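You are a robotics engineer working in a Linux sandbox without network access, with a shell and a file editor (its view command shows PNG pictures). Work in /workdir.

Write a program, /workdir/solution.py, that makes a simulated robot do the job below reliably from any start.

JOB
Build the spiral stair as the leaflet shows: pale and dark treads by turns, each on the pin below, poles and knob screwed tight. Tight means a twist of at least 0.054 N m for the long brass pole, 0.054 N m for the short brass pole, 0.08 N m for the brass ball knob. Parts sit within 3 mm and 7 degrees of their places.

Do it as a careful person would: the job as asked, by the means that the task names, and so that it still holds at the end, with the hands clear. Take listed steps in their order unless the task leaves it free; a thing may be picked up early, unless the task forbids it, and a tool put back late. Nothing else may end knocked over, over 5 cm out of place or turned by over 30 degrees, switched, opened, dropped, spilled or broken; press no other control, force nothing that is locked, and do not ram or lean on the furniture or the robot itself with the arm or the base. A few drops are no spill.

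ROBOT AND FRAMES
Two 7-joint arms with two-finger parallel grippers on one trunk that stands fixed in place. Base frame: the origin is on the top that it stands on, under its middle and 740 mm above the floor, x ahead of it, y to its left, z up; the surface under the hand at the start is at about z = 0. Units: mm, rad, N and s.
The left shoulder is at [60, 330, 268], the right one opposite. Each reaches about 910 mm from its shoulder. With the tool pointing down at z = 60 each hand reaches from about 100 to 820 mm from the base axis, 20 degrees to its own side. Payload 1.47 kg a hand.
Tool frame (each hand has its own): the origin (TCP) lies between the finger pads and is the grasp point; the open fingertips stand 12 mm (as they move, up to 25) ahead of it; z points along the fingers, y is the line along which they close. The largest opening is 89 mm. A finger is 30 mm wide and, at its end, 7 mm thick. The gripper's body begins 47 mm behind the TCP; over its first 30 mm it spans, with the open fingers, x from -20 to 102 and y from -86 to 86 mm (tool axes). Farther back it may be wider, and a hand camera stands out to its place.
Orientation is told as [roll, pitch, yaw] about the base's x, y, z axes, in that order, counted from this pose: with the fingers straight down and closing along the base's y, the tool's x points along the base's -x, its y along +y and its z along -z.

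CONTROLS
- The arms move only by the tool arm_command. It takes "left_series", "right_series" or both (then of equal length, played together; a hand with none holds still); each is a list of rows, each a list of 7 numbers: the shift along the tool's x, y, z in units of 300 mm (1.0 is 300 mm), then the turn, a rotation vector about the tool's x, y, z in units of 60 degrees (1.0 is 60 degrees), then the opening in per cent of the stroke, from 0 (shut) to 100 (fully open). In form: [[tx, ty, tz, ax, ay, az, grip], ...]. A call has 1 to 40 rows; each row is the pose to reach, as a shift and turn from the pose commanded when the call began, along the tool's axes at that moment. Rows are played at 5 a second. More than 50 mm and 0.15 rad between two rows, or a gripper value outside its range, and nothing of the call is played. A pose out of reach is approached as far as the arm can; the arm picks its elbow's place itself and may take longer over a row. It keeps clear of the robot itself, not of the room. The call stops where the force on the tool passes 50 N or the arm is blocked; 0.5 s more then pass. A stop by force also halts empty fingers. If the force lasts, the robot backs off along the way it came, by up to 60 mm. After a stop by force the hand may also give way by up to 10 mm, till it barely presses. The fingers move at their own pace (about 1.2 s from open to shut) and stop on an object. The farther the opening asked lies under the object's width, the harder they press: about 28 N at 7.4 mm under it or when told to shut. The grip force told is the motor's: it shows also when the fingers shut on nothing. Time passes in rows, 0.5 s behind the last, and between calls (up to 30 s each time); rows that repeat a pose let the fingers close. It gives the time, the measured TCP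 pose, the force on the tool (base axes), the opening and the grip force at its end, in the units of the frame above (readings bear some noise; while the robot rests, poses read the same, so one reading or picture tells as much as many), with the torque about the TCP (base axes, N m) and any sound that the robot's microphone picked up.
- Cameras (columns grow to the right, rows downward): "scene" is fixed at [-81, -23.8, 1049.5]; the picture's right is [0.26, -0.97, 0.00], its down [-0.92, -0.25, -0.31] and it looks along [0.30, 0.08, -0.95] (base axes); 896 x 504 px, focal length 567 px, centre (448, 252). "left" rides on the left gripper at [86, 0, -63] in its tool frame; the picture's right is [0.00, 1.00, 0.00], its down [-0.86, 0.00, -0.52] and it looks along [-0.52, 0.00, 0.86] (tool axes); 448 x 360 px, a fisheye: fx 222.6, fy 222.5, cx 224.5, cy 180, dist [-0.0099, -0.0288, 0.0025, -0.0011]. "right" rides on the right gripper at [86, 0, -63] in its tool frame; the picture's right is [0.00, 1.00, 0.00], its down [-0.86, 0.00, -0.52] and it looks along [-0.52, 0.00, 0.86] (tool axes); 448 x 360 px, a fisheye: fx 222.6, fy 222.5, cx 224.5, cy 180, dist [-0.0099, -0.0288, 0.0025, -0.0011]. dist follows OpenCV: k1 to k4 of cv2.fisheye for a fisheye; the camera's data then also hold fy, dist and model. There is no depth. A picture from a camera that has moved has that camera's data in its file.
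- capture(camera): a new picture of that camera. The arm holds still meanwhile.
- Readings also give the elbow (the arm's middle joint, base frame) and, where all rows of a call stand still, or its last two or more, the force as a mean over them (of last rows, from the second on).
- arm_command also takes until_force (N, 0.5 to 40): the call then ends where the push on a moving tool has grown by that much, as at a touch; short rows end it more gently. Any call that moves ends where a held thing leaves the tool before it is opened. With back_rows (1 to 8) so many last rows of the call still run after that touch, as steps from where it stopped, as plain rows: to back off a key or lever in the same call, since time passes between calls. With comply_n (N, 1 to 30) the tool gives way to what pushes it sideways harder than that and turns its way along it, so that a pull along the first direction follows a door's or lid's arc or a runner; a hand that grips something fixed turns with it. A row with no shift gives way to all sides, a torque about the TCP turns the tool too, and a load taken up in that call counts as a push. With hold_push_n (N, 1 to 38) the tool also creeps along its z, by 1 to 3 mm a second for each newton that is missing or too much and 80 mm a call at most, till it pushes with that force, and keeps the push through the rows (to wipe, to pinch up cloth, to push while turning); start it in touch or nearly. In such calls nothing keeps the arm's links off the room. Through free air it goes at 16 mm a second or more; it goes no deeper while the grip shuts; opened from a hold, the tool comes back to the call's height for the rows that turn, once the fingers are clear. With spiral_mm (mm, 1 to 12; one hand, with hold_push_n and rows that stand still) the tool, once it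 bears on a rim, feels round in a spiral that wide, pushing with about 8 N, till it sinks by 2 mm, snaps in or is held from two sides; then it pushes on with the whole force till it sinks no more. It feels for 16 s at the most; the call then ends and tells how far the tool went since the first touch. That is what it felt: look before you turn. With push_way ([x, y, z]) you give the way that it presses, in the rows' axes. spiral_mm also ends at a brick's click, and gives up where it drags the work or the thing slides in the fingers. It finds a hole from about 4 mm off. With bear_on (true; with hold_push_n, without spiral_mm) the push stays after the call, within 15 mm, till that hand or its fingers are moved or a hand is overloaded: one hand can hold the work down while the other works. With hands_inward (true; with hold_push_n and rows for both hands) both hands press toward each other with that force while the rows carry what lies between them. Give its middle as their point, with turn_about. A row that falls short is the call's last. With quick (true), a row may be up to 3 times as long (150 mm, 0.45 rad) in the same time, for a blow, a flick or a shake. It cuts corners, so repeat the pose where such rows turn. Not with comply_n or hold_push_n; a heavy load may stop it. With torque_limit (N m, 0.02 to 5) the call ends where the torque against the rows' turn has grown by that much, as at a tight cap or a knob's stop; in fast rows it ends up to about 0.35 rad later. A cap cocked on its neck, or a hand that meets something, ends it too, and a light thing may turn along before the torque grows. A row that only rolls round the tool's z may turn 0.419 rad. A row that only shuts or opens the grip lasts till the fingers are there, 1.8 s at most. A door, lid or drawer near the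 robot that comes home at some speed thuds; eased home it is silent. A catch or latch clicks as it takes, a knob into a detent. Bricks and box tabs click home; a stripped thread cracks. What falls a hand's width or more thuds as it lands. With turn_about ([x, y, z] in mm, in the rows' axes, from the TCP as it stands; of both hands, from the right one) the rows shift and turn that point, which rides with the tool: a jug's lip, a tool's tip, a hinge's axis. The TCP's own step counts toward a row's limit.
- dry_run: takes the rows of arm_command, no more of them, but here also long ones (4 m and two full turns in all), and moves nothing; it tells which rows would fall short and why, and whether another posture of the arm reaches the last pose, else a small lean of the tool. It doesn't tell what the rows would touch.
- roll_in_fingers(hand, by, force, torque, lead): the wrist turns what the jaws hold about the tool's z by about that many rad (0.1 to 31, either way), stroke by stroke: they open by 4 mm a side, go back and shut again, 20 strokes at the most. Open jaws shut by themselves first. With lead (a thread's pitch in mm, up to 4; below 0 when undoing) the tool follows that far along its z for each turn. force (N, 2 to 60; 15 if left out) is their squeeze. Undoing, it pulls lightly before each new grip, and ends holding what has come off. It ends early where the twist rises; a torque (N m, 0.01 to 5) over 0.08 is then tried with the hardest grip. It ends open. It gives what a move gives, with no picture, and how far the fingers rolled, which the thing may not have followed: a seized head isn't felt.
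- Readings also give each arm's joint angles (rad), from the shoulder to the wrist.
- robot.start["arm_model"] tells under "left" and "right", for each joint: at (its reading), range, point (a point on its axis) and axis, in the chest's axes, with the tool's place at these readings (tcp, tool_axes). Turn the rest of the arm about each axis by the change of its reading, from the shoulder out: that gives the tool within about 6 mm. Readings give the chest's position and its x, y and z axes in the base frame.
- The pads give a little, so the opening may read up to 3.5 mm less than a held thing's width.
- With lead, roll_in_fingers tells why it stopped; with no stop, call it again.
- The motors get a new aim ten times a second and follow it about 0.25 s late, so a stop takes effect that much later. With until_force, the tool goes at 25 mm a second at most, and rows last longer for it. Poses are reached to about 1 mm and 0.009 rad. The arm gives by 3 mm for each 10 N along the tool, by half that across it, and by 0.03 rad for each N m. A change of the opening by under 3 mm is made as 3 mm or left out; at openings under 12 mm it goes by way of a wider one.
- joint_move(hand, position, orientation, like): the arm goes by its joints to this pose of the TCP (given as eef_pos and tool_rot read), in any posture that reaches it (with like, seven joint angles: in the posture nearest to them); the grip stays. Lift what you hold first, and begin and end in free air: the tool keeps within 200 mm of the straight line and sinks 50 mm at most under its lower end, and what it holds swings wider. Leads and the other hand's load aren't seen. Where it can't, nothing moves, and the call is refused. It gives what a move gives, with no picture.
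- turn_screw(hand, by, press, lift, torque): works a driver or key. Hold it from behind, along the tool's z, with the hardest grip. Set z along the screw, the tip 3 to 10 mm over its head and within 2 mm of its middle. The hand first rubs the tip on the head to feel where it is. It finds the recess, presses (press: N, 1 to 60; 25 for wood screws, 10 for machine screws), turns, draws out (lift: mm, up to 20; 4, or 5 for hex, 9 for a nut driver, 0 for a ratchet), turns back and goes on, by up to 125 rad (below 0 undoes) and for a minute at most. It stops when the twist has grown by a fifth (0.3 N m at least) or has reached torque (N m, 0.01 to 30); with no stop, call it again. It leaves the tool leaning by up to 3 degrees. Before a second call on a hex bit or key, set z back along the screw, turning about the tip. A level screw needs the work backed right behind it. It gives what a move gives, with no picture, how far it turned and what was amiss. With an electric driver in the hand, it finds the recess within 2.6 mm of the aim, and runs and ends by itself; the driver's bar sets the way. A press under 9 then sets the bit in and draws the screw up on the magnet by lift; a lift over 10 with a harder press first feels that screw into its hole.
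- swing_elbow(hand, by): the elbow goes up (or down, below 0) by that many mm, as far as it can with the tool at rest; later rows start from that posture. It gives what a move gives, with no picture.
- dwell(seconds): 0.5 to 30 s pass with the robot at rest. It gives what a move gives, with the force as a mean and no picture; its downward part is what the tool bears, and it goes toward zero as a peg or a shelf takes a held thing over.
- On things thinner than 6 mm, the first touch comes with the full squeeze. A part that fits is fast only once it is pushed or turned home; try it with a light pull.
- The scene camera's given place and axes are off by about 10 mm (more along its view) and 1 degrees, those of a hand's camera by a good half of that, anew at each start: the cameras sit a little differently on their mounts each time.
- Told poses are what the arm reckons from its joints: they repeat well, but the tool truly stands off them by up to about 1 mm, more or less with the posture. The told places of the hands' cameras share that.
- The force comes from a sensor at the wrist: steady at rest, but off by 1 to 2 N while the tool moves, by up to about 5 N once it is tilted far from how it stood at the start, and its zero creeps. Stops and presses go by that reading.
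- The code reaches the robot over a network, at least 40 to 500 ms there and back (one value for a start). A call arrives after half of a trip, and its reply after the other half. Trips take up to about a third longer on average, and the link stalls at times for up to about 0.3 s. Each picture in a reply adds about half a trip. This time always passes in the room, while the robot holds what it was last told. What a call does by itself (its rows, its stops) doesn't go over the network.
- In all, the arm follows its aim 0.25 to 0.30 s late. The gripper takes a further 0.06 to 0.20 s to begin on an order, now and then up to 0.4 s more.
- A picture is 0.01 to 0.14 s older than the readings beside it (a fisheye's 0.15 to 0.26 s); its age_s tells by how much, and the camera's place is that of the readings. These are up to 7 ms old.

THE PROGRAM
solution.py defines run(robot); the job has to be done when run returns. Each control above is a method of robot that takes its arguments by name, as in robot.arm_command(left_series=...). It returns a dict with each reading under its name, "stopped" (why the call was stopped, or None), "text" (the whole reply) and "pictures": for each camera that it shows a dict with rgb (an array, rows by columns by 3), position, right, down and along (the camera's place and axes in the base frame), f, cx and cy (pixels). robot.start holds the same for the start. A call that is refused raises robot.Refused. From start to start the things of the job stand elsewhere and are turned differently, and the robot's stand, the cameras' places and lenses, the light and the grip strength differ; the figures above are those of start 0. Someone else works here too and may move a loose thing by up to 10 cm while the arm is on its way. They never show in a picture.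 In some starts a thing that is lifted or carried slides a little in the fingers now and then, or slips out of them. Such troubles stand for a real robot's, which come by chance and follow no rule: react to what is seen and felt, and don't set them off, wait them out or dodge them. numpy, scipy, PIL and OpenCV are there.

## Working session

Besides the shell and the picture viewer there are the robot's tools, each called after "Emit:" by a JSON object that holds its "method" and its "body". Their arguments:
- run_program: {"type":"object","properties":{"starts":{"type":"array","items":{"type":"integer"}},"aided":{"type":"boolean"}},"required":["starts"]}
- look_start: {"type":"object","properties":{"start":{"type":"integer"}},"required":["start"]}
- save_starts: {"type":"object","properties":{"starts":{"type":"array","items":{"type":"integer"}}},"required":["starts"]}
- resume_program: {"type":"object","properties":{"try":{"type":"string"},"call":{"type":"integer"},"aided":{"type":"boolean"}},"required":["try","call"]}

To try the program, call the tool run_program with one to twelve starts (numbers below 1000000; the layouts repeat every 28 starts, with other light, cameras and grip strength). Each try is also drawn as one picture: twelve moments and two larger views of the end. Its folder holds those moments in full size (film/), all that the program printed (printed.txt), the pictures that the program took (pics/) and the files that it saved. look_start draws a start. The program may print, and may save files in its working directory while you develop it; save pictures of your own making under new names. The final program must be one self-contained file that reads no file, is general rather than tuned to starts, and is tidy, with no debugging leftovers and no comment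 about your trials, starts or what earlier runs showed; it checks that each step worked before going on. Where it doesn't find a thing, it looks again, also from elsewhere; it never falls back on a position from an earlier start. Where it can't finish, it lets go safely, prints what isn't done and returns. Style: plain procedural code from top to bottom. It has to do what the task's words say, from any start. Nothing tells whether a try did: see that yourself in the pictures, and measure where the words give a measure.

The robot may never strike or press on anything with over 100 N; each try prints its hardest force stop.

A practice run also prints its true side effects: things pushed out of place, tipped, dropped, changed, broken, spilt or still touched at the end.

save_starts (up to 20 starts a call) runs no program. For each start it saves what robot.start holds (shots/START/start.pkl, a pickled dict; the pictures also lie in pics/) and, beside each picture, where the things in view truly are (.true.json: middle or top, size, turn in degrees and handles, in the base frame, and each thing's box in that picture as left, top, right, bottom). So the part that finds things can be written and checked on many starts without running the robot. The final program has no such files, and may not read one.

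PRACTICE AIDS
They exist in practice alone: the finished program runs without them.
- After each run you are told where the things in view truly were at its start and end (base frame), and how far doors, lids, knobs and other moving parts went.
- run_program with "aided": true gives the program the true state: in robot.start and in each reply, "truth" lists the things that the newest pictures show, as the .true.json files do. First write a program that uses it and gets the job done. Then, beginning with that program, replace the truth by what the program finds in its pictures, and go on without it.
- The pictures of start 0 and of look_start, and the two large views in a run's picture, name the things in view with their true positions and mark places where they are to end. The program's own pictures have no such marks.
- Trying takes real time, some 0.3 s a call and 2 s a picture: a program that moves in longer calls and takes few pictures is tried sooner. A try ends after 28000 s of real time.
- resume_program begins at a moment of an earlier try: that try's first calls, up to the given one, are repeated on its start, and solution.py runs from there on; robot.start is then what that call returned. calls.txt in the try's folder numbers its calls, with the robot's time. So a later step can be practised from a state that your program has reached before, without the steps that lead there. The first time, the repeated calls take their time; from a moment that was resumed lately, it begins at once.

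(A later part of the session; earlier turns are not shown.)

```bash
cd /workdir; wc -l src/*; cat src/d_job.py | sed -n 1,420p
```

```text
  189 src/a_shapes.py
   80 src/b2_fallen.py
  451 src/b_vision.py
  299 src/c_motion.py
  734 src/d_job.py
 1753 total
# ---------------------------------------------------------------- taking stock

# Where the cameras look from: ahead of the plinth, out to the arm's own side, height, pitch, turn in degrees.
PLINTH_TOUR = [(-70, 0, 230, 0.1, 20), (80, 20, 250, 0.2, 180)]
CLOSE_TOUR = [(-70, 0, 240, 0.1, 60), (30, 70, 240, 0.3, 100), (30, -70, 240, 0.3, 100)]
WIDE_TOUR = {"left": [(0, -40, 300, 0.4, 100), (-20, 220, 310, 0.2, 60), (60, 330, 310, 0.3, 120)],
             "right": [(20, -30, 320, 0.3, 80), (20, 160, 310, 0.3, 100), (0, 310, 310, 0.3, 90)]}


def look(job, arm):
    return make_view(job.robot.capture(camera=arm.name)["pictures"][arm.name], arm)


def tour(job, arm, stops):
    """Pictures from these stops, or from higher up where something is in the way."""
    views = []
    if arm.grip < 100:
        set_grip(job, arm, 100)
    for ahead, out, height, pitch, degrees in stops:
        for more in (0, 40, 80, 120, 160):
            pose = camera_over(job.bench.middle + [ahead, -arm.side * out], height + more, pitch, -arm.side * degrees * DEG)
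            if find_route(job, arm, pose, 12):
                travel(job, arm, pose)
                views.append(look(job, arm))
                break
    return views


def stair(job):
    return [(part.kind, part.place) for part in job.built]


def set_stair(job, pose):
    for part in job.built:
        part.pose = chain((np.array([*pose[0][:2], MAT_TOP]), spin(heading(pose[1]))), part.place)


def seats(job, step):
    """The poses in which a part can go on the stair; a round one can go on at any turn."""
    p, R = chain(job.built[0].pose, step.place)
    return [(p, R)] if step.kind in WEDGE else [(p, spin(a)) for a in np.arange(0, 360, 30) * DEG]


def tip_height(job):
    """How high the topmost stud's tip stands."""
    return MAT_TOP + BOSS_TOP + STUD + sum(POLE_BODY.get(part.kind, 0) for part in job.built)


def on_pole(job, pose):
    return norm(pose[0][:2] - job.built[0].pose[0][:2]) < 5


def find_bench(job):
    """Find the plinth, learn how the hand cameras sit, and return the pictures taken meanwhile."""
    right, left = job.arms["right"], job.arms["left"]
    views = tour(job, right, [(0, 90, 330, 0.3, 90)]) + tour(job, left, [(0, 140, 330, 0.3, 90)])
    pose, mark = find_stair(views, (150, 480, -300, 130), alone("plinth"))
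    for stop in ((-40, 170, 330, 0.3, 60), (0, 30, 330, 0.3, 110)):
        if mark < 0.5:
            park(job, left)
            pose, mark = find_stair(tour(job, right, [stop]), (120, 520, -340, 170), alone("plinth"))
    if mark < 0.5:
        raise Trouble("the plinth is not to be seen")
    job.bench, job.built = bench_round(*pose[0][:2]), [Record(kind="plinth", place=(np.zeros(3), np.eye(3)))]
    set_stair(job, pose)
    for arm in (left, right):
        park(job, partner(job, arm))
        views += tour(job, arm, WIDE_TOUR[arm.name][::-1] + PLINTH_TOUR)
        set_stair(job, calibrate([view for view in views if view.arm is arm], job.built[0].pose))
    return views


def follow_stair(job, views):
    """Find the stair again, where it was or anywhere near. Returns whether it was found."""
    x, y, _ = job.built[0].pose[0]
    near = best_views(views, job.built[0].pose[0])
    poses = [fit(near, stair(job), (job.built[0].pose[0], spin(a) @ job.built[0].pose[1]), LEVEL) for a in (0, 4 * DEG, -4 * DEG)]
    pose, mark = max(((pose, quality(near, stair(job), pose)) for pose in poses), key=lambda entry: entry[1])
    if mark < 0.4:
        pose, mark = max((pose, mark), find_stair(views, (x - 160, x + 160, y - 200, y + 200), stair(job)), key=lambda entry: entry[1])
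    if mark > 0.3:
        set_stair(job, pose)
    return mark > 0.3


def left_on_pole(job, views, kind):
    """A step that hangs on the pole at whatever height and turn, or None."""
    seat = chain(job.built[0].pose, job.steps[0].place)[0]
    near = best_views(views, seat + 30 * UP, 4)
    guesses = [(seat + z * UP, spin(a) @ DROOP) for z in np.arange(0, tip_height(job) - seat[2], 3) for a in np.arange(0, 360, 4) * DEG]
    part = near and best_fit(near, kind, likeliest(near, kind, guesses, 5), (1, 1, 5, 0.05, 0.05, 0.3), outlines(job.built))
    return part if part and part.quality > GOOD and on_pole(job, part.pose) and part.pose[0][2] > seat[2] - 5 else None


def missing(job):
    """The kinds of the parts that are still needed and have not been found."""
    kinds = [step.kind for step in job.steps]
    for part in job.loose:
        kinds.remove(part.kind)
    return kinds


def tell_colours(job, views, before):
    """Treads that have not moved keep their colour; of the others the lightest are the pale ones."""
    treads, unknown = [part for part in job.loose if part.kind == "tread"], []
    for part in treads:
        same = [old for old in before if old.kind == "tread" and old.seen and at_pose(old.pose, part.pose, 8, 0.2)]
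        part.pale, part.seen = bool(same) and same[0].pale, True
        unknown += [] if same else [(brightness(views, part), part)]
    lacking = sum(step.pale for step in job.steps) - sum(part.pale for part in treads)
    for rank, (light, part) in enumerate(sorted(unknown, key=lambda entry: -entry[0])):
        part.seen = "tread" not in missing(job)
        part.pale = rank < lacking if part.seen else light > 1.15


def take_stock(job, views, spots=()):
    """Find the stair and the parts that are still to go on it; fallen ones are looked for round the spots.
    Returns whether all were found."""
    if not follow_stair(job, views):
        return False
    x, y = job.bench.middle
    area, before, doubtful = (x - 230, x + 260, y - 470, y + 470), job.loose, []
    job.loose = []
    for part in find_steps(views, area, job.built, len(job.steps) + 10) if len(job.steps) > 1 else ():
        (job.loose if part.quality > GOOD and part.kind in missing(job) else doubtful).append(part)
    for kind in POLE_BODY:
        if kind in missing(job):
            poles = [part for part in job.loose if part.kind in POLE_BODY]
            job.loose += filter(None, [find_pole(views, area, kind, job.built, poles)])
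    feet = [part.pose[0] for part in job.loose if part.kind in POLE_BODY]
    if len(feet) == 2 and abs(norm(feet[0] - feet[1]) - 56) < 4:
        job.fixtures = [Record(kind="holder", pose=((feet[0] + feet[1]) / 2, spin(np.arctan2(*(feet[0] - feet[1])[1::-1]))))]
    knob = find_knob(views, area, things(job), outlines(job.built))
    job.loose += [knob] if knob and knob.quality > GOOD else []
    if job.steps[0].kind in WEDGE and job.steps[0].kind in missing(job):
        job.loose += filter(None, [left_on_pole(job, views, job.steps[0].kind)])
    hints = [middle_of(part)[:2] for part in doubtful[:2] + [knob] if part and part.quality > 0.42 and part.kind in missing(job)]
    for spot in [*spots[:1], *hints, *spots[1:]]:
        for kind in missing(job)[:3]:
            job.loose = apart(job.loose + list(filter(None, [find_fallen(views, kind, spot, outlines(things(job)))])))
    tell_colours(job, views, before)
    return not missing(job)


def survey(job, part=None):
    """Look closely where a part was last and over the whole mat, and again from elsewhere while any is missing."""
    views, spots = [], []
    if part:
        spots = [middle_of(part)[:2]]
        ahead, left = spots[0] - job.bench.middle
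        arm = job.arms[HANDS[int(left > 0)]]
        park(job, partner(job, arm))
        views += tour(job, arm, np.array(CLOSE_TOUR) + [ahead, abs(left), 50 * (part.kind in POLE_BODY), 0, 0])
    for ahead, out, degrees in ((0, 0, 0), (-50, 45, -30), (45, -45, 30)):
        for arm in sorted(job.arms.values(), key=lambda arm: arm.parked):
            park(job, partner(job, arm))
            views += tour(job, arm, np.array(WIDE_TOUR[arm.name]) + [ahead, out, 0, 0, degrees])
        everywhere = [job.bench.middle + [x, y] for y in (0, 190, -190, 380, -380) for x in (110, -90)]
        if take_stock(job, views, spots + everywhere * (ahead != 0)):
            return


# ---------------------------------------------------------------- ways to hold a part

OPENING = 45   # per cent, round a part
HOVER = 75.0


def grip_of(spot, between, R, width, mark=0.0, mounts=False, back=0.0):
    """A way to hold a part, with a spot of it at a point between the fingers: the tool's pose in the part's axes, the
    width it takes, a mark against it, whether the part can go on the stair like that, and how far the hand has to
    come and go along its fingers."""
    return Record(pose=(spot - R @ between, R), width=width, mark=mark, mounts=mounts, back=back)


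def slant(pitch, yaw):
    return tool_axes(0, pitch * DEG, yaw * DEG)


def clear_of_rest(kind, grip, way):
    """Whether an open hand that comes from this way misses what stands up on a step, other than what it grips."""
    rest = SPHERES[kind][SPHERES[kind][:, 2] > 7]
    rest = rest[norm(rest[:, :2] - outward(grip.pose, 22 * UP)[:2]) > 8]
    return all(box_gap(hand_boxes(OPENING * 0.89), np.c_[inward(shifted(grip.pose, far * way), rest[:, :3]), rest[:, 3]]) > 1
               for far in range(0, 60, 10))


def step_grips(kind):
    """A step is mounted by its hub, with the hand leaning back so that the pole passes between palm and camera.
    To be shifted it may be taken from any side, a tread also by its baluster."""
    behind = WEDGE[kind] / DEG - 180
    mounting = [grip_of(9.9 * UP, [4, 0, 25], slant(28, behind + aside), 24, abs(aside) / 6, True) for aside in range(-45, 46, 15)]
    stances = [(8.5, 0, 0), (10.5, -4, 22), (11.5, -4, 40), (10.5, 4, -22)]
    stances += [(11.5, 0, 0), (12.5, -6, 22), (12.5, -8, 40), (12, -6, 55), (12, 6, -45)]   # for one that leans on the mat's edge
    shifting = [grip_of(height * UP, [x, 0, 25], slant(pitch, behind + aside), 24, abs(pitch) / 10 + height - 8.5)
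                for height, x, pitch in stances for aside in range(0, 360, 20)]
    if kind == "tread":
        shifting += [grip_of(np.array([*polar(63.2, 10.5), height]), [4 * np.sign(pitch), 0, 25], slant(pitch, yaw), 2.5, 12 + 3 * (pitch < 0))
                     for height, pitch in ((28, 26), (32, 40), (36, 55), (28, -26), (32, -40)) for yaw in range(0, 360, 20)]
    return mounting + [grip for grip in shifting if clear_of_rest(kind, grip, UP)]


def step_pinches(kind):
    """A step that has fallen over is pinched by the faces of its plate or of its hub."""
    middle, half = WEDGE[kind] / DEG, WEDGE[kind] / DEG - 1.2   # its sides run this far to the left and right
    edges = [(np.add(polar(along, middle + side * half), polar(2, middle + side * (half + 90))), middle + side * (half + 90), 6)
             for side in (1, -1) for along in (34, 58)]
    edges += [((0, 0), middle + aside, RISE) for aside in (135, 180, 225)]
    pinches = []
    for xy, outside, width in edges:
        for aside in (0, 25, -25, 50, -50):
            z = np.array([*polar(-1, outside + aside), 0])
            pinches += [grip_of(np.array([*xy, width / 2]), [0, 0, 25 if width < RISE else 20], np.array([np.cross(y, z), y, z]).T,
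                                width, abs(aside) / 10, back=25) for y in (UP, -UP)]
    return [grip for grip in pinches if clear_of_rest(kind, grip, -grip.pose[1][:, 2])]


def lying_grips(spot, between, rest, widths):
    """Grips on a round part that lies like this; widths tells what it measures at each turn of the hand."""
    grips = [grip_of(rest @ spot, between, slant(pitch, yaw + back), width, width / 2 + abs(pitch - 5) / 10)
             for pitch in (0, 30, -30) for yaw, width in widths.items() for back in (0, 180)]
    for grip in grips:
        grip.pose = chain((np.zeros(3), rest.T), grip.pose)
    return grips


def knob_grips():
    """Along its axis to screw it on, slanting to stand it up, and from any side to shift it as it stands or lies."""
    ball_middle, turns = BALL_MIDDLE * UP, range(0, 360, 30)
    return ([grip_of(ball_middle, [0, 0, 15], slant(0, yaw), 24, 0, True) for yaw in turns]
            + [grip_of(ball_middle, [0, 0, 18], slant(pitch, 180), 24, abs(pitch - 53) / 3) for pitch in (48, 53, 58)]
            + [grip_of(ball_middle, [0, 0, 18], slant(30, yaw), 24, 10) for yaw in turns]
            + lying_grips(16 * UP, [0, 0, 19], KNOB_LYING, {0: 24, 15: 24, -15: 24, 90: 31}))


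def pole_grips(body):
    """Along its axis to screw it on, slanting to stand it up, and across to shift it as it lies."""
    middle = (body / 2 + 8) * UP
    return ([grip_of((body - 9) * UP, [0, 0, 0], slant(0, yaw), 12, 0, True) for yaw in range(0, 360, 30)]
            + [grip_of(middle, [-4, 0, 24], slant(-pitch, 0), 12, abs(pitch - 45) / 3) for pitch in (35, 45, 55)]
            + [grip_of(middle, [4, 0, 23], slant(59, 180), 12, 5)]
            + lying_grips(middle, [0, 0, 22], turn([0, 90 * DEG, 0]), {0: 12}))


GRIPS = {"tread": step_grips("tread"), "landing": step_grips("landing"), "knob": knob_grips(),
         **{kind: pole_grips(body) for kind, body in POLE_BODY.items()}}
PINCHES = {kind: step_pinches(kind) for kind in WEDGE}


# ---------------------------------------------------------------- planning a step

def drawn_back(tool, grip):
    return shifted(tool, -grip.back * tool[1][:, 2])


def hover(job, pose):
    """How far a part has to be lifted from a pose to be clear."""
    return max(HOVER, (tip_height(job) + 15 - pose[0][2]) * on_pole(job, pose))


def room(job, arm, tool, grip, rise, cloud):
    """The smallest gap round an open hand that comes down on a pose."""
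    near = drawn_back(tool, grip)
    over = shifted(near, rise * UP)
    q = posture(arm, over) if tool[1][2, 2] < -0.5 else None
    if not within_limits(arm, q, 0.15):
        return -np.inf
    return line_gap(job, arm, q, sweep(over, near, 30) + [tool] * bool(grip.back), OPENING * 0.89, cloud)[0]


def imagine(job, arm, tool, part=None, grip=None):
    """The job and the arm as they would be with this hand at a pose, holding a part, and the other at rest."""
    arms = {name: Record(**vars(real)) for name, real in job.arms.items()}
    for ghost in arms.values():
        ghost.aim = tool if ghost.name == arm.name else rest_pose(job, ghost)
        ghost.q, ghost.width, ghost.grip = posture(ghost, ghost.aim), OPENING * 0.89, OPENING
    arms[arm.name].held, arms[arm.name].in_hand = part, grip and invert(grip.pose)
    return Record(**{**vars(job), "arms": arms}), arms[arm.name]


def clouds_for(job, arm, part):
    """The obstacles for a hand that works on a part: all, and those other than the stair's poles."""
    resting = imagine(job, arm, rest_pose(job, arm), part)
    return obstacles(*resting), obstacles(*resting, [other for other in job.built if other.kind in POLE_BODY])


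def holds_at(job, part, pose, grips):
    """The holds that have room to take a part from a pose, the best first."""
    found, rise = [], hover(job, pose)
    for arm in job.arms.values():
        clouds = clouds_for(job, arm, part)
        for grip in grips:
            tool = chain(pose, grip.pose)
            gap = room(job, arm, tool, grip, rise, clouds[int(on_pole(job, pose))])
            failures = sum(arm is other and at_pose(tool, tried, 10, 0.4) for other, tried in job.failed)
            if gap > 4 and failures < 2 and (grip.mounts or not on_pole(job, pose)):
                found.append(Record(arm=arm, grip=grip, over=shifted(drawn_back(tool, grip), rise * UP), clouds=clouds,
                                    merit=min(gap, 12) - grip.mark - 20 * failures - norm(tool[0] - arm.points[0]) / 60))
    return sorted(found, key=lambda hold: -hold.merit)


def beside_stair(job, kind, seat, tool):
    """The tool's pose that holds a part clear over the stair and so far aside that the camera sees the stud."""
    tops = np.vstack([spheres_at(part.kind, part.pose) for part in job.built])
    clear = max(tip_height(job) + 10, (tops[:, 2] + tops[:, 3]).max() + 6 if kind in WEDGE else 0)
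    toward_camera = tool[1][:, 0] * [1, 1, 0] / norm(tool[1][:2, 0])
    return shifted(tool, toward_camera * (42 if kind in WEDGE else -22) + (clear - seat[0][2]) * UP)


def first_that_fits(job, part, holds, goals, on_stair=False):
    """The first hold with room and a clear way to bring a part to one of these poses, as a move."""
    for hold in holds:
        arm, grip = hold.arm, hold.grip
        for goal in goals:
            tool = chain(goal, grip.pose)
            over = beside_stair(job, part.kind, goal, tool) if on_stair else shifted(tool, HOVER * UP)
            if (arm.side * (tool[0][1] - job.bench.middle[1]) < 200
                    and room(job, arm, tool, grip, over[0][2] - tool[0][2] + 15, hold.clouds[on_stair]) > 5
                    and find_route(*imagine(job, arm, hold.over, part, grip), over)):
                if not find_route(*imagine(job, arm, rest_pose(job, arm)), hold.over):
                    break
                if find_route(*imagine(job, arm, over), rest_pose(job, arm)):
                    return Record(arm=arm, grip=grip, goal=goal, on_stair=on_stair)
    return None


def places_for(job, part, turns):
    """Poses, turned like these about the vertical, in which a part touches the mat where that is freest."""
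    cloud = np.vstack([spheres_at(other.kind, other.pose) for other in things(job) if other is not part])
    spots = np.array([[*(job.bench.middle + [x, y]), MAT_TOP] for x in range(-40, 111, 15) for y in range(-330, 331, 15)])
    merits = np.minimum((cdist(spots[:, :2], cloud[:, :2]) - cloud[:, 3]).min(1), 110) - norm(spots - part.pose[0]) / 25
    middle, poses = SPHERES[part.kind][:, :3].mean(0), []
    for _ in range(5):
        spot = spots[merits.argmax()]
        merits[norm(spots - spot) < 70] = -np.inf
        for R in [spin(a) @ R for R in turns for a in np.arange(0, 360, 45) * DEG]:
            poses.append((spot - [*(R @ middle)[:2], lowest(part.kind, R)], R))
    return [pose for pose in poses if sphere_gap(spheres_at(part.kind, pose), cloud) > 8]


def has_fallen(part):
    return part.kind in WEDGE and lean(part.pose[1]) > 40 * DEG


def resting_places(job, part):
    """Where a part can be put down: upright or, a round one, lying. A fallen step is let go on an edge,
    so tilted that it settles upright."""
    if has_fallen(part):
        way = turn_between(part.pose[1], upright(part.pose[1][:, 2]) @ part.pose[1])
        return [pose for tilt in (40, 55) for pose in places_for(job, part, [turn(way * (1 - tilt * DEG / norm(way))) @ part.pose[1]])]
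    lying = [] if part.kind in WEDGE else [KNOB_LYING if part.kind == "knob" else turn([0, 90 * DEG, 0])]
    return places_for(job, part, [np.eye(3)]) + (places_for(job, part, lying) if lying else [])


def moves_by_way_of(job, step, part, pose, places, stops):
    """Moves that bring a part from a pose on to the stair, putting it down at so many of these places between."""
    if not stops:
        grips = [grip for grip in GRIPS[part.kind] if grip.mounts and (part.kind in WEDGE or lean(pose[1]) < 0.3)]
        last = first_that_fits(job, part, holds_at(job, part, pose, grips), seats(job, step), True)
        return last and [last]
    hopeful = list(places)
    for hold in holds_at(job, part, pose, GRIPS[part.kind])[:20]:
        while first := first_that_fits(job, part, [hold], hopeful):
            rest = moves_by_way_of(job, step, part, first.goal, places, stops - 1)
            if rest:
                return [first] + rest
            hopeful = [place for place in hopeful if place is not first.goal]
    return None


def shift_aside(job, part, places):
    """The move, if there is one, that brings a part to one of these places."""
    grips = PINCHES[part.kind] if has_fallen(part) else GRIPS[part.kind]
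    return list(filter(None, [first_that_fits(job, part, holds_at(job, part, part.pose, grips), places)]))


def choose(job, step):
    """The part to take for a step, and the fewest moves that get it on to the stair or, if it has fallen, upright.
    One that has fallen or lies on something else comes first. Failing all that, it is shifted just as it lies,
    or else a part next to it is."""
    parts = [part for part in job.loose if part.kind == step.kind and (step.kind != "tread" or part.pale == step.pale)]
    parts.sort(key=lambda part: norm(part.pose[0] - job.built[0].pose[0]))
    astray = [part for part in parts if has_fallen(part) or middle_of(part)[2] > SPHERES[part.kind][:, 2].mean() + MAT_TOP + 5]
    for group in (astray, [part for part in parts if all(part is not other for other in astray)]):
        for stops in range(3):
            for part in group:
                if not has_fallen(part):
                    moves = moves_by_way_of(job, step, part, part.pose, resting_places(job, part) if stops else [], stops)
                else:
                    moves = [] if stops else shift_aside(job, part, resting_places(job, part))
                if moves:
                    return part, moves
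    neighbours = [other for other in job.loose if any(0 < norm(middle_of(other) - middle_of(part)) < 130 for part in parts)]
    for part in parts + neighbours:
        if moves := shift_aside(job, part, resting_places(job, part) + places_for(job, part, [part.pose[1]])):
            return part, moves
    raise Trouble("no hand has room to take it" if parts else "it is not to be seen")


# ---------------------------------------------------------------- taking and putting down

def check_hold(job, arm):
    if arm.width < 1.2:
        raise Trouble(f"the {release(job, arm).kind} is no longer in the fingers")


def height_over(arm, tool):
    return arm.pose[0][2] - tool[0][2]


def rise(job, arm, by):
    move(job, arm, shifted(arm.aim, by * UP), 20)


def see_again(job, part, view):
    """Measure a part from close by, just before it is taken."""
    blockers = outlines(other for other in things(job) if other is not part)
    if part.kind == "knob":
        ball_middle = outward(part.pose, BALL_MIDDLE * UP)
        seen = best_fit([view], "knob", [part.pose], (8, 8, 0.1, 0.002, 0.002, 0.3), blockers)
```

```bash
cd /workdir; cat src/d_job.py | sed -n 421,900p
```

```text
        other = knob_at([view], ball_middle, blockers)
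        seen = other if other.quality > seen.quality + 0.05 else seen
        if seen.pose[1][:, 2] @ part.pose[1][:, 2] < 0.9:
            raise Trouble("it lies another way than it seemed")
    else:
        guesses = [shifted(part.pose, [dx, dy, 0]) for dx, dy in ((0, 0), (3, 0), (-3, 0), (0, 3), (0, -3))]
        freedom = (8, 8, 1, 0.03, 0.03, 0.1) if part.kind in WEDGE else (8, 8, 0.3, 0.002, 0.002, 0.1 if lean(part.pose[1]) > 0.3 else 1e-4)
        seen = best_fit([view], part.kind, guesses, freedom, blockers)
    if seen.quality < (0.42 if part.kind in WEDGE and not has_fallen(part) else 0.33):
        raise Trouble("it is no longer where it was")
    part.pose = seen.pose


def pick_up(job, arm, part, grip):
    park(job, partner(job, arm))
    arm.grip, lift = OPENING, hover(job, part.pose)
    travel(job, arm, shifted(drawn_back(chain(part.pose, grip.pose), grip), lift * UP))
    see_again(job, part, look(job, arm))
    tool = chain(part.pose, grip.pose)
    near = drawn_back(tool, grip)
    move(job, arm, shifted(near, (lift - 5) * UP))
    if (feel(job, arm, shifted(near, 8 * UP), 6) or grip.back and feel(job, arm, near, 5, 2.0) or feel(job, arm, tool, 5, 1.5)):
        if norm(arm.pose[0] - tool[0]) > 4:
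            raise Trouble("something is in the fingers' way")
        rise(job, arm, 1.5)
    set_grip(job, arm, 0)
    if abs(arm.width - grip.width) > max(0.22 * grip.width, 1.6):
        set_grip(job, arm, OPENING)
        raise Trouble("the fingers did not close on it as they should")
    arm.held, arm.in_hand, arm.holding = part, chain(invert(arm.pose), part.pose), grip
    arm.in_hand[0][1] = invert(grip.pose)[0][1]   # the fingers have centred it
    if on_pole(job, part.pose) and feel(job, arm, shifted(arm.aim, (lift - 10) * UP), 15):
        raise Trouble("it does not come off the pole")
    rise(job, arm, 10 if on_pole(job, part.pose) else lift)
    check_hold(job, arm)


def see_load(job, arm, view):
    """Measure how the held part sits in the fingers, where it may have slid. Returns whether it was made out."""
    check_hold(job, arm)
    kind = arm.held.kind
    if kind == "knob":   # its ball hides the rest
        return True

    def slid(x, z, pitch, twist):
        R, pinch = turn([0, pitch, 0]) @ turn(twist * arm.in_hand[1][:, 2]), np.array([0, 0, 20])
        return chain(view.tool, chain((pinch - R @ pinch + [x, 0, z], R), arm.in_hand))

    slides, pitches = (0, 3, 6, 9, -4), (0, 0.04, -0.04, 0.1, -0.1, 0.2, -0.2, 0.35, -0.35)
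    guesses = [slid(0, z, 0, 0) for z in slides] + [slid(0, 0, pitch, 0) for pitch in pitches[1:]]
    if kind in WEDGE:
        guesses += likeliest([view], kind, [slid(*how) for how in product((-3, 0, 3, 6), slides, pitches, np.arange(-18, 19, 3) * DEG)], 3)
    freedom = (3, 3, 3, 0.1, 0.1, 0.1) if kind in WEDGE else (1, 1, 1, 0.01, 0.01, 0.01)
    seen, other = best_fit([view], kind, guesses[:1], freedom), best_fit([view], kind, guesses[1:], freedom)
    seen = other if other.quality > seen.quality + 0.04 else seen
    if seen.quality > 0.35:
        arm.in_hand = chain(invert(view.tool), seen.pose)
    return seen.quality > 0.35


def let_go(job, arm, by):
    release(job, arm)
    set_grip(job, arm, OPENING)
    if arm.holding.back:
        move(job, arm, drawn_back(arm.aim, arm.holding), 3)
    rise(job, arm, by)


def put_down(job, arm, pose):
    travel(job, arm, shifted(chain(pose, invert(arm.in_hand)), HOVER * UP))
    see_load(job, arm, look(job, arm))
    tool = chain(pose, invert(arm.in_hand))
    move(job, arm, shifted(tool, (HOVER - 5) * UP))
    if not feel(job, arm, shifted(tool, 6 * UP), 6):
        feel(job, arm, shifted(tool, -6 * UP), 4, 1.0)
    if height_over(arm, tool) > 8:
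        raise Trouble("something lies where it was to be put down")
    part = arm.held
    let_go(job, arm, HOVER)
    part.pose = shifted(part.pose, (pose[0][2] - part.pose[0][2]) * UP)


def put_aside(job, arm):
    """Put the held part down wherever there is room for it."""
    part = arm.held
    grip = Record(**{**vars(arm.holding), "pose": invert(arm.in_hand)})
    hold = Record(arm=arm, grip=grip, over=shifted(arm.aim, 20 * UP), clouds=clouds_for(job, arm, part))
    way = first_that_fits(job, part, [hold], resting_places(job, part))
    put_down(job, arm, way.goal if way else part.pose)


# ---------------------------------------------------------------- building

PROBES = [(0, 0)] + [polar(size, a) for size, count in ((1.0, 6), (1.9, 12)) for a in np.arange(count) * 360 / count]
SIDEWAYS_STIFFNESS = 2.5   # N per mm
SINKS = {"tread": 7, "landing": 7, "long pole": 4.5, "short pole": 4.5, "knob": 2}   # at least, once it is past the rim
PINS = {"plinth": np.array([*polar(57.2, 120), 32]), "tread": np.array([*polar(57.2, 30), 20])}
TIGHT = {"long pole": 0.085, "short pole": 0.085, "knob": 0.12}   # N m, half as much again as is asked
THREAD = {"long pole": 6 * np.pi, "short pole": 6 * np.pi, "knob": 12 * np.pi}   # the turn that runs it down


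def line_up(job, arm, step, seat):
    """Hold the part beside the stair's top, and measure both in one picture. Returns the tool's pose with the
    part seated."""
    travel(job, arm, beside_stair(job, step.kind, seat, chain(seat, invert(arm.in_hand))))
    view = look(job, arm)
    if not see_load(job, arm, view):
        raise Trouble("it cannot be made out in the fingers")
    load = chain(view.tool, arm.in_hand)
    blockers = [(step.kind, load)]
    pose = fit([view], stair(job), job.built[0].pose, LEVEL, blockers=blockers)
    if quality([view], stair(job), pose, blockers) < 0.3:
        raise Trouble("the stair is no longer where it was")
    set_stair(job, pose)
    top = [part for part in job.built if part.kind not in WEDGE][-1]
    blockers += outlines(part for part in job.built if part is not top)
    axis = fit([view], alone(top.kind.replace("plinth", "boss")), top.pose, (2, 2, 0.01, 1e-4, 1e-4, 1e-4), (3, 2, 1.5), blockers)
    R = seats(job, step)[0][1] if step.kind in WEDGE else upright(load[1][:, 2]) @ load[1]
    return chain((np.array([*axis[0][:2], seat[0][2]]), R), invert(arm.in_hand))


def enter(job, arm, tool, rim):
    """Lower the part past a rim that lies this high over its seat, trying round about if it catches there.
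    Returns the tool's pose with the part seated."""
    if feel(job, arm, shifted(tool, (rim + 3) * UP), 6, 2.5):
        raise Trouble("it does not go over the stud")
    probes, heights, level, sinks = list(PROBES), {}, rim + 1, SINKS[arm.held.kind]
    while probes:
        probe = probes.pop(0)
        aim = shifted(tool, [*probe, 0])
        move(job, arm, shifted(aim, (level + 2) * UP), 10)
        unloaded = arm.force
        feel(job, arm, shifted(aim, (rim - 8) * UP), 4, 0.5)
        check_hold(job, arm)
        heights[probe] = height_over(arm, aim)
        if heights[probe] < level - sinks:
            return shifted(aim, (arm.force - unloaded) * [1, 1, 0] / SIDEWAYS_STIFFNESS)
        rise(job, arm, level + 2 - heights[probe])
        level, deepest = np.clip(heights[probe], level, rim + 3), min(heights, key=heights.get)
        if heights[deepest] < level - sinks:   # the rim lies higher than was thought: it had gone past it there
            probes.insert(0, deepest)
    raise Trouble("it does not go on")


def turn_to_pin(job, arm):
    """Take a close look at the held step and the one below. Returns the turn that brings its hole over the pin."""
    view = look(job, arm)
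    see_load(job, arm, view)
    load, below = chain(view.tool, arm.in_hand), [part for part in job.built if part.kind in PINS][-1]
    guesses = [(below.pose[0], spin(a * DEG) @ below.pose[1]) for a in (0, 2, -2, 4, -4)]
    blockers = [(arm.held.kind, load)] + outlines(part for part in job.built if part is not below)
    seen = best_fit([view], below.kind, guesses, (1, 1, 1, 0.02, 0.02, 0.06), blockers)
    x, y, _ = inward(load, outward(seen.pose if seen.quality > 0.35 else below.pose, PINS[below.kind]))
    return np.arctan2(y, x)


def thread_on(job, arm, tool):
    """Slide a step down the pole and on to the pin below."""
    poles = np.vstack([spheres_at(part.kind, chain(invert(tool), part.pose)) for part in job.built if part.kind in POLE_BODY])
    if box_gap(hand_boxes(40), poles) < -1:
        raise Trouble("it has slid so that the hand would meet the pole")
    tool = enter(job, arm, tool, tip_height(job) - STUD - chain(tool, arm.in_hand)[0][2])
    hub = chain(tool, arm.in_hand)[0]
    if feel(job, arm, shifted(tool, 8 * UP), 9) and height_over(arm, tool) > 10:
        raise Trouble("it sticks on the pole")
    miss = turn_to_pin(job, arm)
    for _ in range(4):
        tool = chain((hub, spin(np.clip(miss, -6 * DEG, 6 * DEG))), shifted(tool, -hub))
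        move(job, arm, shifted(tool, 7 * UP), 5)
        feel(job, arm, shifted(tool, -3 * UP), 5, 1.0)
        miss = turn_to_pin(job, arm)
        if abs(miss) < 1.3 * DEG and height_over(arm, tool) < 2.2:
            return
        rise(job, arm, 6)
    raise Trouble("it does not go down on its pin")


def roll(job, arm, **how):
    reply = take_readings(job, job.robot.roll_in_fingers(hand=arm.name, force=20, **how))
    arm.aim, arm.grip = arm.pose, arm.width / 0.89
    return abs(reply["fingers rolled"]), reply["stopped"] or ""


def screw_on(job, arm, tool):
    """Set a pole or the knob on the stud below, run it down and tighten it."""
    enter(job, arm, tool, STUD)
    total, stopped = 0.0, ""
    while not stopped and total < THREAD[arm.held.kind] + 20:
        rolled, stopped = roll(job, arm, by=31, torque=TIGHT[arm.held.kind], lead=1.0)
        total += max(rolled, 1)
    if "torque asked" not in stopped or total < 0.7 * THREAD[arm.held.kind]:
        roll(job, arm, by=-min(total + 6, 31), lead=-1.0)
        set_grip(job, arm, 0)
        raise Trouble("the thread does not take")


def lift_clear(job, arm):
    """Raise a hand, over the pole's tip if it is at the stair."""
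    at_stair = job.built and norm(arm.aim[0][:2] - job.built[0].pose[0][:2]) < 60
    feel(job, arm, shifted(arm.aim, max(tip_height(job) + 60 - arm.aim[0][2] if at_stair else 0, 25) * UP), 15, 5)


def mount(job, arm, step, seat):
    for last in (False, True):
        try:
            tool = line_up(job, arm, step, seat)
            clear = height_over(arm, tool)
            move(job, arm, shifted(tool, clear * UP))
            (thread_on if step.kind in WEDGE else screw_on)(job, arm, tool)
            break
        except Trouble as trouble:
            if last or arm.held is None:
                raise
            print(f"{step.name}: {trouble}; lining it up again")
            lift_clear(job, arm)
    part = arm.held
    let_go(job, arm, clear + (15 if step.kind in WEDGE else 45))
    place = chain(step.place, (np.zeros(3), DROOP if step.kind in WEDGE else np.eye(3)))
    done = Record(kind=step.kind, place=place, pose=chain(job.built[0].pose, place))
    if step.kind in WEDGE:
        check_seated(job, done, look(job, arm))
    job.loose = [other for other in job.loose if other is not part]
    job.built.append(done)


def check_seated(job, part, view):
    seen = best_fit([view], part.kind, [part.pose], (2, 2, 2, 0.05, 0.05, 0.1), outlines(job.built))
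    if seen.quality < 0.3 or not at_pose(seen.pose, part.pose, 6, 6 * DEG):
        raise Trouble("it does not sit as it should")


def back_off(job):
    """After a mishap: lift the hands clear and put down what they still hold."""
    for arm in job.arms.values():
        if not arm.parked:
            if arm.held is None and arm.grip < OPENING:
                set_grip(job, arm, OPENING)
            lift_clear(job, arm)
        if arm.held:
            check_hold(job, arm)
            put_aside(job, arm)


def try_step(job, step):
    """One try at a step. Returns whether the part is on; if not, job.last is the part that was handled."""
    job.last = None
    job.last, moves = choose(job, step)
    for way in moves:
        try:
            pick_up(job, way.arm, job.last, way.grip)
        except Trouble:
            job.failed.append((way.arm, chain(job.last.pose, way.grip.pose)))
            raise
        if way.on_stair:
            mount(job, way.arm, step, way.goal)
        else:
            put_down(job, way.arm, way.goal)
    return moves[-1].on_stair


def do_step(job, step):
    for tries in range(12):
        try:
            if tries:
                back_off(job)
                survey(job, job.last)
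            if try_step(job, step):
                return
        except (Trouble, job.robot.Refused) as trouble:
            print(f"{step.name}: {trouble}")
    raise Trouble(f"too many tries at the {step.name} went wrong")


def clear_hands(job):
    for arm in sorted(job.arms.values(), key=lambda arm: arm.parked):
        try:
            if arm.held:
                feel(job, arm, shifted(arm.aim, -arm.aim[0][2] * UP), 5)
                let_go(job, arm, HOVER)
            park(job, arm)
        except (Trouble, job.robot.Refused) as trouble:
            print(f"the {arm.name} hand is not clear: {trouble}")


def leaflet():
    """The steps in their order, each with its place in the plinth's axes."""
    def entry(name, kind, height, angle=0.0, pale=False):
        return Record(name=name, kind=kind, pale=pale, place=((BOSS_TOP + height) * UP, spin(angle)))

    treads = [entry(f"tread {k + 1}", "tread", k * RISE, FIRST_PIN + k * 30 * DEG, k % 2 == 0) for k in range(11)]
    return ([entry("long pole", "long pole", 0)] + treads[:7] + [entry("short pole", "short pole", POLE_BODY["long pole"])] + treads[7:]
            + [entry("landing", "landing", 11 * RISE, FIRST_PIN + 330 * DEG), entry("knob", "knob", sum(POLE_BODY.values()))])


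def new_job(robot):
    job = Record(robot=robot, arms={name: make_arm(robot.start, name) for name in HANDS}, bench=bench_round(320, 0),
                 built=[], loose=[], fixtures=[], failed=[], last=None, steps=leaflet())
    take_readings(job, robot.start)
    for arm in job.arms.values():
        arm.aim = arm.pose
    return job


def run(robot):
    job = new_job(robot)
    try:
        if not take_stock(job, find_bench(job)):
            survey(job)
        while job.steps:
            do_step(job, job.steps[0])
            print(job.steps.pop(0).name, "is on")
    except (Trouble, robot.Refused) as trouble:
        print(f"Stopping: {trouble}. Not done: {', '.join(step.name for step in job.steps)}.")
    clear_hands(job)
```

```bash
cd /workdir; cat src/c_motion.py; grep -n "moment" src/*.py t_debug.py; awk 'length>130 {print FILENAME": "FNR": "length}' src/*.py; cat build.sh; head -30 src/a_shapes.py
```

```text
# ---------------------------------------------------------------- the arms and the room round them

def make_arm(start, name):
    model, chest = start["arm_model"][name], np.array(start["chest position"])
    axes = np.array(model["axis"], float)
    u, _, vt = np.linalg.svd(np.array(model["tool_axes"], float).T)
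    return Record(name=name, side=1 if name == "right" else -1, at=np.array(model["at"]), limits=np.array(model["range"]),
                  points=np.array(model["point"]) + chest, axes=axes / norm(axes)[:, None],
                  tool=(np.array(model["tcp"]) + chest, u @ vt), mount=np.zeros(6), grip=100.0, held=None, parked=False)


def forward(arm, q):
    """The tool's pose and the joints' points and axes at these joint angles."""
    shift, R, points, axes = np.zeros(3), np.eye(3), [], []
    for point, axis, change in zip(arm.points, arm.axes, q - arm.at):
        points.append(R @ point + shift)
        axes.append(R @ axis)
        step = turn(axis * change)
        shift, R = shift + R @ (point - step @ point), R @ step
    return chain((shift, R), arm.tool), np.array(points), np.array(axes)


def solve(arm, pose, q, free=range(7)):
    """The joint angles nearest to q that reach a pose, or None."""
    q, free = np.array(q, float), list(free)
    for _ in range(30):
        (p, R), points, axes = forward(arm, q)
        error = np.r_[(pose[0] - p) / 300, turn_between(R, pose[1])]
        if norm(error) < 2e-3:
            return q
        J = np.c_[np.cross(axes, p - points) / 300, axes].T[:, free]
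        change = J.T @ np.linalg.solve(J @ J.T + 1e-4 * np.eye(6), error)
        q[free] += change * min(1, 0.5 / abs(change).max())
    return None


def posture(arm, pose):
    """The joint angles with the elbow up that reach a pose, or None."""
    wrist = pose[0] - 250 * pose[1][:, 2] - arm.points[0]
    bearing = np.arctan2(wrist[1], wrist[0])
    guess = [bearing * arm.side, 0.2, 0, 1.8, 0, 1.2, arm.side * (bearing - heading(pose[1]) - np.pi)]
    q = solve(arm, pose, guess, (0, 1, 3, 4, 5, 6))
    if q is not None:
        q[6] = wrap(q[6])
    return q


def within_limits(arm, q, margin):
    return q is not None and bool(np.all((q > arm.limits[:, 0] + margin) & (q < arm.limits[:, 1] - margin)))


def link_spheres(arm, q):
    """Spheres over the arm: nine on the column, shoulder and upper arm, then the elbow, forearm and wrist.
    The shoulder bulges inward, the elbow and the wrist outward."""
    (tcp, R), points, axes = forward(arm, q)
    shoulder, elbow, wrist, flange = points[1], points[3], points[5], tcp - 160 * R[:, 2]
    forearm = axes[4] * np.sign(axes[4] @ (wrist - elbow))
    bend, out = wrist - 250 * forearm, -arm.side * axes
    links = [(shoulder * [1, 1, 0], shoulder - 90 * UP, 4, 66), (shoulder - 75 * out[1], (2 * shoulder + elbow) / 3 - 75 * out[1], 2, 55),
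             (shoulder, (shoulder + elbow) / 2, 3, 78), ((shoulder + 3 * elbow) / 4, elbow, 2, 78),
             (elbow + 80 * out[3], bend + 80 * out[3], 3, 48), (bend, wrist, 6, 56),
             (wrist + 55 * out[5] - 90 * forearm, wrist + 68 * out[5], 3, 46), (flange - 95 * R[:, 2], flange - 10 * R[:, 2], 3, 50)]
    return np.array([[*middle, r] for a, b, n, r in links for middle in np.linspace(a, b, n)])


def hand_corners(boxes):
    return np.vstack([boxes[:, [i, j, k]] for i in (0, 1) for j in (2, 3) for k in (4, 5)])


def box_gap(boxes, spheres):
    beyond = np.maximum(boxes[:, 0::2] - spheres[:, None, :3], spheres[:, None, :3] - boxes[:, 1::2])
    return (norm(np.maximum(beyond, 0)) + np.minimum(beyond.max(2), 0) - spheres[:, 3:]).min()


def sphere_gap(a, b):
    return (cdist(a[:, :3], b[:, :3]) - a[:, 3:] - b[:, 3]).min()


def bench_round(x, y):
    """What the arms keep out of round a plinth at (x, y): boxes, and the leaning leaflet with its side edges."""
    far = 2000
    boxes = [[-far, far, -far, far, -far, -1],                          # the bench
             [x - 125, x + 220, y - 400, y + 400, -far, MAT_TOP - 1],   # the mat
             [x + 385, far, -far, far, -far, far],                      # the wall behind
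             [-far, far, -far, y - 650, -far, far],                     # the wall on the right
             [x + 200, far, -far, far, 590, far],                       # the shelf
             [x - 150, far, y + 450, far, -far, 45],                    # cloths beside the mat
             [x - 150, far, y + 490, far, -far, 100],
             [x - 100, far, -far, y - 425, -far, 60],
             [-far, 70, -50, 50, -far, 95], [-far, 20, -40, 40, -far, far]]   # the scene camera's post
    edges = [[x + 221 + 0.485 * up, y + side, 0.875 * up, 7] for side in (-236, 220) for up in range(0, 310, 12)]
    return Record(boxes=np.array(boxes, float), edges=np.array(edges), middle=np.array([x, y]))


def partner(job, arm):
    return job.arms[HANDS[arm.name == "right"]]


def things(job):
    return job.built + job.loose + job.fixtures


def obstacles(job, arm, without=()):
    """Spheres over the things that stand about and over the other arm."""
    other = partner(job, arm)
    hand = outward(other.aim, np.array([[0, 0, 0], [0, -35, -50], [0, 35, -50], [60, 0, -80], [-10, 0, -110]], float))
    parts = [spheres_at(part.kind, part.pose) for part in things(job) if not any(part is out for out in (arm.held, *without))]
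    return np.vstack(parts + [job.bench.edges, link_spheres(other, other.q) + [0, 0, 0, 40], np.c_[hand, np.full(5, 70)]])


def clearance(job, arm, q, pose, width, cloud, load=None):
    """The smallest gap round the arm, its hand and the hand's load (spheres in the tool's axes)."""
    boxes, links = hand_boxes(width), link_spheres(arm, q)
    corners = outward(pose, hand_corners(boxes))
    probes = np.vstack([np.c_[corners, np.zeros(len(corners))], links[8:]])
    near = np.vstack([cloud[norm(cloud[:, :3] - pose[0]) < 200 + cloud[:, 3]], links[:9] + [0, 0, 0, 10]])
    gaps = [box_gap(boxes, np.c_[inward(pose, near[:, :3]), near[:, 3]]), sphere_gap(links[8:], cloud) - 10,
            sphere_gap(links[18:], links[:8]) + 20]
    if load is not None:
        carried = np.c_[outward(pose, load[:, :3]), load[:, 3]]
        probes = np.vstack([probes, carried])
        gaps.append(sphere_gap(carried, near))
    x, y, z = (probes[:, :3] - [*job.bench.middle, 0]).T
    gaps.append((np.max([(215 - x) * 0.875 + z * 0.485, z - 270, y - 225, -241 - y], 0) - probes[:, 3]).min())   # the leaflet
    probes[:len(corners), 2] += 4 * (inward(pose, corners)[:, 2] > 0)   # the fingertips may come close to the bench
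    return min(*gaps, box_gap(job.bench.boxes, probes))


# ---------------------------------------------------------------- moving

def take_readings(job, reply):
    for arm in job.arms.values():
        arm.pose = np.array(reply[arm.name + "_eef_pos"], float), tool_axes(*reply[arm.name + "_tool_rot"])
        arm.q = np.array(reply[arm.name + "_joint angles"], float)
        arm.width = reply[arm.name + "_gripper_width"]
        arm.force = np.array(reply[arm.name + "_ft_force"], float)
        arm.moment = np.array(reply[arm.name + "_moment"], float)
    return reply


def at_pose(a, b, mm=3.0, angle=0.025):
    return norm(a[0] - b[0]) < mm and norm(turn_between(a[1], b[1])) < angle


def sweep(start, end, step=40.0):
    """Poses along the straight way from start to end, a row apart."""
    shift, swing = end[0] - start[0], turn_between(start[1], end[1])
    rows = int(max(norm(shift) / step, norm(swing) / 0.13)) + 1
    return [(start[0] + share * shift, turn(share * swing) @ start[1]) for share in np.arange(1, rows + 1) / rows]


def after_moving(job, arm, reply):
    take_readings(job, reply)
    arm.parked = False
    if arm.held and "left the tool" in (reply["stopped"] or ""):
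        arm.aim = arm.pose
        raise Trouble(f"the {release(job, arm).kind} slipped out of the fingers")
    return reply


def release(job, arm):
    """Note that the hand no longer holds its part, which now rests on whatever was below it."""
    part, arm.held = arm.held, None
    part.pose = chain(arm.pose, arm.in_hand)
    others = np.vstack([spheres_at(other.kind, other.pose) for other in things(job) if other is not part])
    while part.pose[0][2] + lowest(part.kind, part.pose[1]) > MAT_TOP + 5 and sphere_gap(spheres_at(part.kind, part.pose), others) > 0:
        part.pose = shifted(part.pose, -5 * UP)
    return part


def play(job, arm, poses, **options):
    """Send poses to an arm as rows. Returns why it stopped, or None."""
    while poses:
        batch, poses = poses[:40], poses[40:]
        rows = [[*(inward(arm.aim, p) / 300), *(turn_between(arm.aim[1], R) @ arm.aim[1] / (60 * DEG)), arm.grip] for p, R in batch]
        reply = after_moving(job, arm, job.robot.arm_command(**{arm.name + "_series": np.array(rows).tolist()}, **options))
        arm.aim = arm.pose if reply["stopped"] or "out of reach" in reply["text"] else batch[-1]
        if reply["stopped"] or not at_pose(arm.pose, batch[-1], 5.0, 0.04):
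            return reply["stopped"] or "it fell short"
    return None


def move(job, arm, pose, step=40.0):
    """A straight move through free air, which ends at rest."""
    stopped = play(job, arm, sweep(arm.aim, pose, step) + [pose] * 2)
    if stopped:
        raise Trouble(f"the {arm.name} arm stopped: {stopped}")


def feel(job, arm, pose, force, step=4.0):
    """A straight move that ends at a touch. Returns whether something stopped it."""
    return play(job, arm, sweep(arm.aim, pose, step), until_force=force) is not None


def set_grip(job, arm, percent):
    arm.grip = float(percent)
    play(job, arm, [arm.aim] * 3)


def line_gap(job, arm, q, poses, width, cloud, load=None):
    """The smallest gap along poses that are played as rows, and the joint angles at their end."""
    gap = np.inf
    for pose in poses:
        q = solve(arm, pose, q)
        if not within_limits(arm, q, 0.03) or np.hypot(q[1], q[5]) < 0.3:   # shoulder and wrist both straight: singular
            return -np.inf, None
        gap = min(gap, clearance(job, arm, q, pose, width, cloud, load))
    return gap, q


def crowding(job, arm, stops, width, cloud, load, least, margin, worst):
    """How much a way through these joint angles comes within a margin of things; endless if that is worse than
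    the worst, or where less than the least gap is left."""
    total = 0.0
    for a, b in zip(stops, stops[1:]):
        done, length = 0.0, abs(b - a).max()
        while done < length:
            q = a + (b - a) * done / length
            gap = clearance(job, arm, q, forward(arm, q)[0], width, cloud, load) if within_limits(arm, q, 0.05) else -np.inf
            stride = np.clip(gap / 400, 0.015, 0.08)
            done, total = done + stride, total + stride * max(margin - gap, 0) ** 2
            if gap < least or total >= worst:
                return np.inf
    return total


SWERVES = np.random.default_rng(0).uniform(-1, 1, (40, 7)) * [0.9, 0.6, 0.5, 0.4, 0.5, 0.5, 0.5]


def find_route(job, arm, goal, least=5.0, margin=0.0, swerves=([0, -0.35, 0, 0.25, 0, 0, 0],)):
    """The lowest way to a pose that keeps a margin, or else the roomiest: straight up, across by the joints
    (directly or with a swerve), straight down. None if there is none."""
    cloud, width = obstacles(job, arm), max(arm.width, arm.grip * 0.89)
    load = None if arm.held is None else spheres_at(arm.held.kind, arm.in_hand)
    q_goal = posture(arm, goal)
    if not within_limits(arm, q_goal, 0.08):
        return None
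    at_start, at_goal = (clearance(job, arm, q, pose, width, cloud, load) - 3 for q, pose in ((arm.q, arm.aim), (q_goal, goal)))
    best, worst = None, np.inf
    for height in [goal[0][2]] + [h for h in range(120, 481, 40) if h > goal[0][2] + 10]:
        top, over = (shifted(pose, max(height - pose[0][2], 0) * UP) for pose in (arm.aim, goal))
        rising, q_top = line_gap(job, arm, arm.q, sweep(arm.aim, top, 25), width, cloud, load)
        q_over = posture(arm, over)
        if rising < min(at_start, 3) or not within_limits(arm, q_over, 0.08):
            continue
        if line_gap(job, arm, q_over, sweep(over, goal, 25), width, cloud, load)[0] < np.clip(at_goal, 1, 3):
            continue
        for via in [[]] + [[(q_top + q_over) / 2 + swerve] for swerve in swerves]:
            stops = [q_top] + via + [q_over]
            cost = crowding(job, arm, stops, width, cloud, load, min(least, at_start), margin, 0.8 * worst)
            if cost == 0:
                return top, stops, over
            if cost < worst:
                best, worst = (top, stops, over), cost
    return best


def travel(job, arm, goal, detour=True):
    """Bring a hand, with what it holds, to a pose in free air; by way of its resting place if need be."""
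    route = find_route(job, arm, goal, 2.0, 15.0) or find_route(job, arm, goal, 2.0, 15.0, SWERVES)
    if route is None and detour:
        travel(job, arm, rest_pose(job, arm), False)
        return travel(job, arm, goal, False)
    if route is None:
        raise Trouble(f"no clear way for the {arm.name} arm")
    top, stops, over = route
    if not at_pose(arm.aim, top):
        move(job, arm, top)
    hops = [q for a, b in zip(stops, stops[1:]) for q in np.linspace(a, b, int(abs(b - a).max() / 1.3) + 2)[1:]]
    for q, pose in zip(hops, [forward(arm, q)[0] for q in hops[:-1]] + [over]):
        angles = Rotation.from_matrix(pose[1] @ tool_axes(0, 0, 0).T).as_euler("xyz")
        try:
            reply = job.robot.joint_move(hand=arm.name, position=pose[0].tolist(), orientation=angles.tolist(), like=q.tolist())
        except job.robot.Refused as refusal:
            raise Trouble(f"the {arm.name} arm cannot go there: {refusal}")
        after_moving(job, arm, reply)
        arm.aim = pose if at_pose(arm.pose, pose) else arm.pose
        if reply["stopped"]:
            raise Trouble(f"the {arm.name} arm stopped: {reply['stopped']}")
    move(job, arm, goal)


def camera_over(xy, height, pitch, yaw):
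    """The tool's pose that puts its camera at a height over a spot."""
    R = tool_axes(0, pitch, yaw)
    return np.array([*xy, height]) - R @ [86, 0, -63], R


def rest_pose(job, arm):
    x, y = job.bench.middle
    return np.array([x + 5, y - arm.side * 400, 250]), tool_axes(0, 0, -arm.side * 130 * DEG)


def park(job, arm):
    if not arm.parked:
        travel(job, arm, rest_pose(job, arm))
        arm.parked = True


src/c_motion.py:137:        arm.moment = np.array(reply[arm.name + "_moment"], float)
src/a_shapes.py: 167: 134
src/b2_fallen.py: 27: 138
src/b2_fallen.py: 50: 135
src/b_vision.py: 45: 133
src/b_vision.py: 416: 135
src/b_vision.py: 451: 133
src/c_motion.py: 59: 138
src/c_motion.py: 62: 133
src/c_motion.py: 166: 135
src/c_motion.py: 175: 132
src/d_job.py: 80: 135
src/d_job.py: 90: 136
src/d_job.py: 192: 131
src/d_job.py: 198: 143
src/d_job.py: 213: 131
src/d_job.py: 350: 135
src/d_job.py: 427: 140
src/d_job.py: 472: 139
src/d_job.py: 711: 136
#!/bin/bash
cd /workdir; (for f in a_shapes b_vision b2_fallen c_motion d_job; do cat src/$f.py; echo; echo; done) | python -c "
import sys,re; print(re.sub(r'\n{4,}','\n\n\n',sys.stdin.read()).rstrip())" > final.py
if [ "$1" = final ]; then cp final.py solution.py; else cat final.py t_debug.py $1 > solution.py; fi; python -m pyflakes solution.py 2>/dev/null; python -c "import ast;ast.parse(open('solution.py').read())"
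"""Build the model spiral stair: long pole, seven treads, short pole, four treads, landing, knob.

Everything is found with the hand cameras, by laying the parts' outlines over the pictures.
Lengths are in mm, angles in rad. A pose is a pair (position, rotation matrix).
"""
from itertools import product
from types import SimpleNamespace as Record

import cv2
import numpy as np
from scipy.spatial.distance import cdist
from scipy.spatial.transform import Rotation

DEG = np.pi / 180
UP = np.array([0.0, 0.0, 1.0])
HANDS = ("right", "left")


class Trouble(Exception):
    """A step that did not work."""


# ---------------------------------------------------------------- poses

def turn(vector):
    """The rotation matrix of a rotation vector."""
    return cv2.Rodrigues(np.asarray(vector, float))[0]


def turn_between(R0, R1):
```

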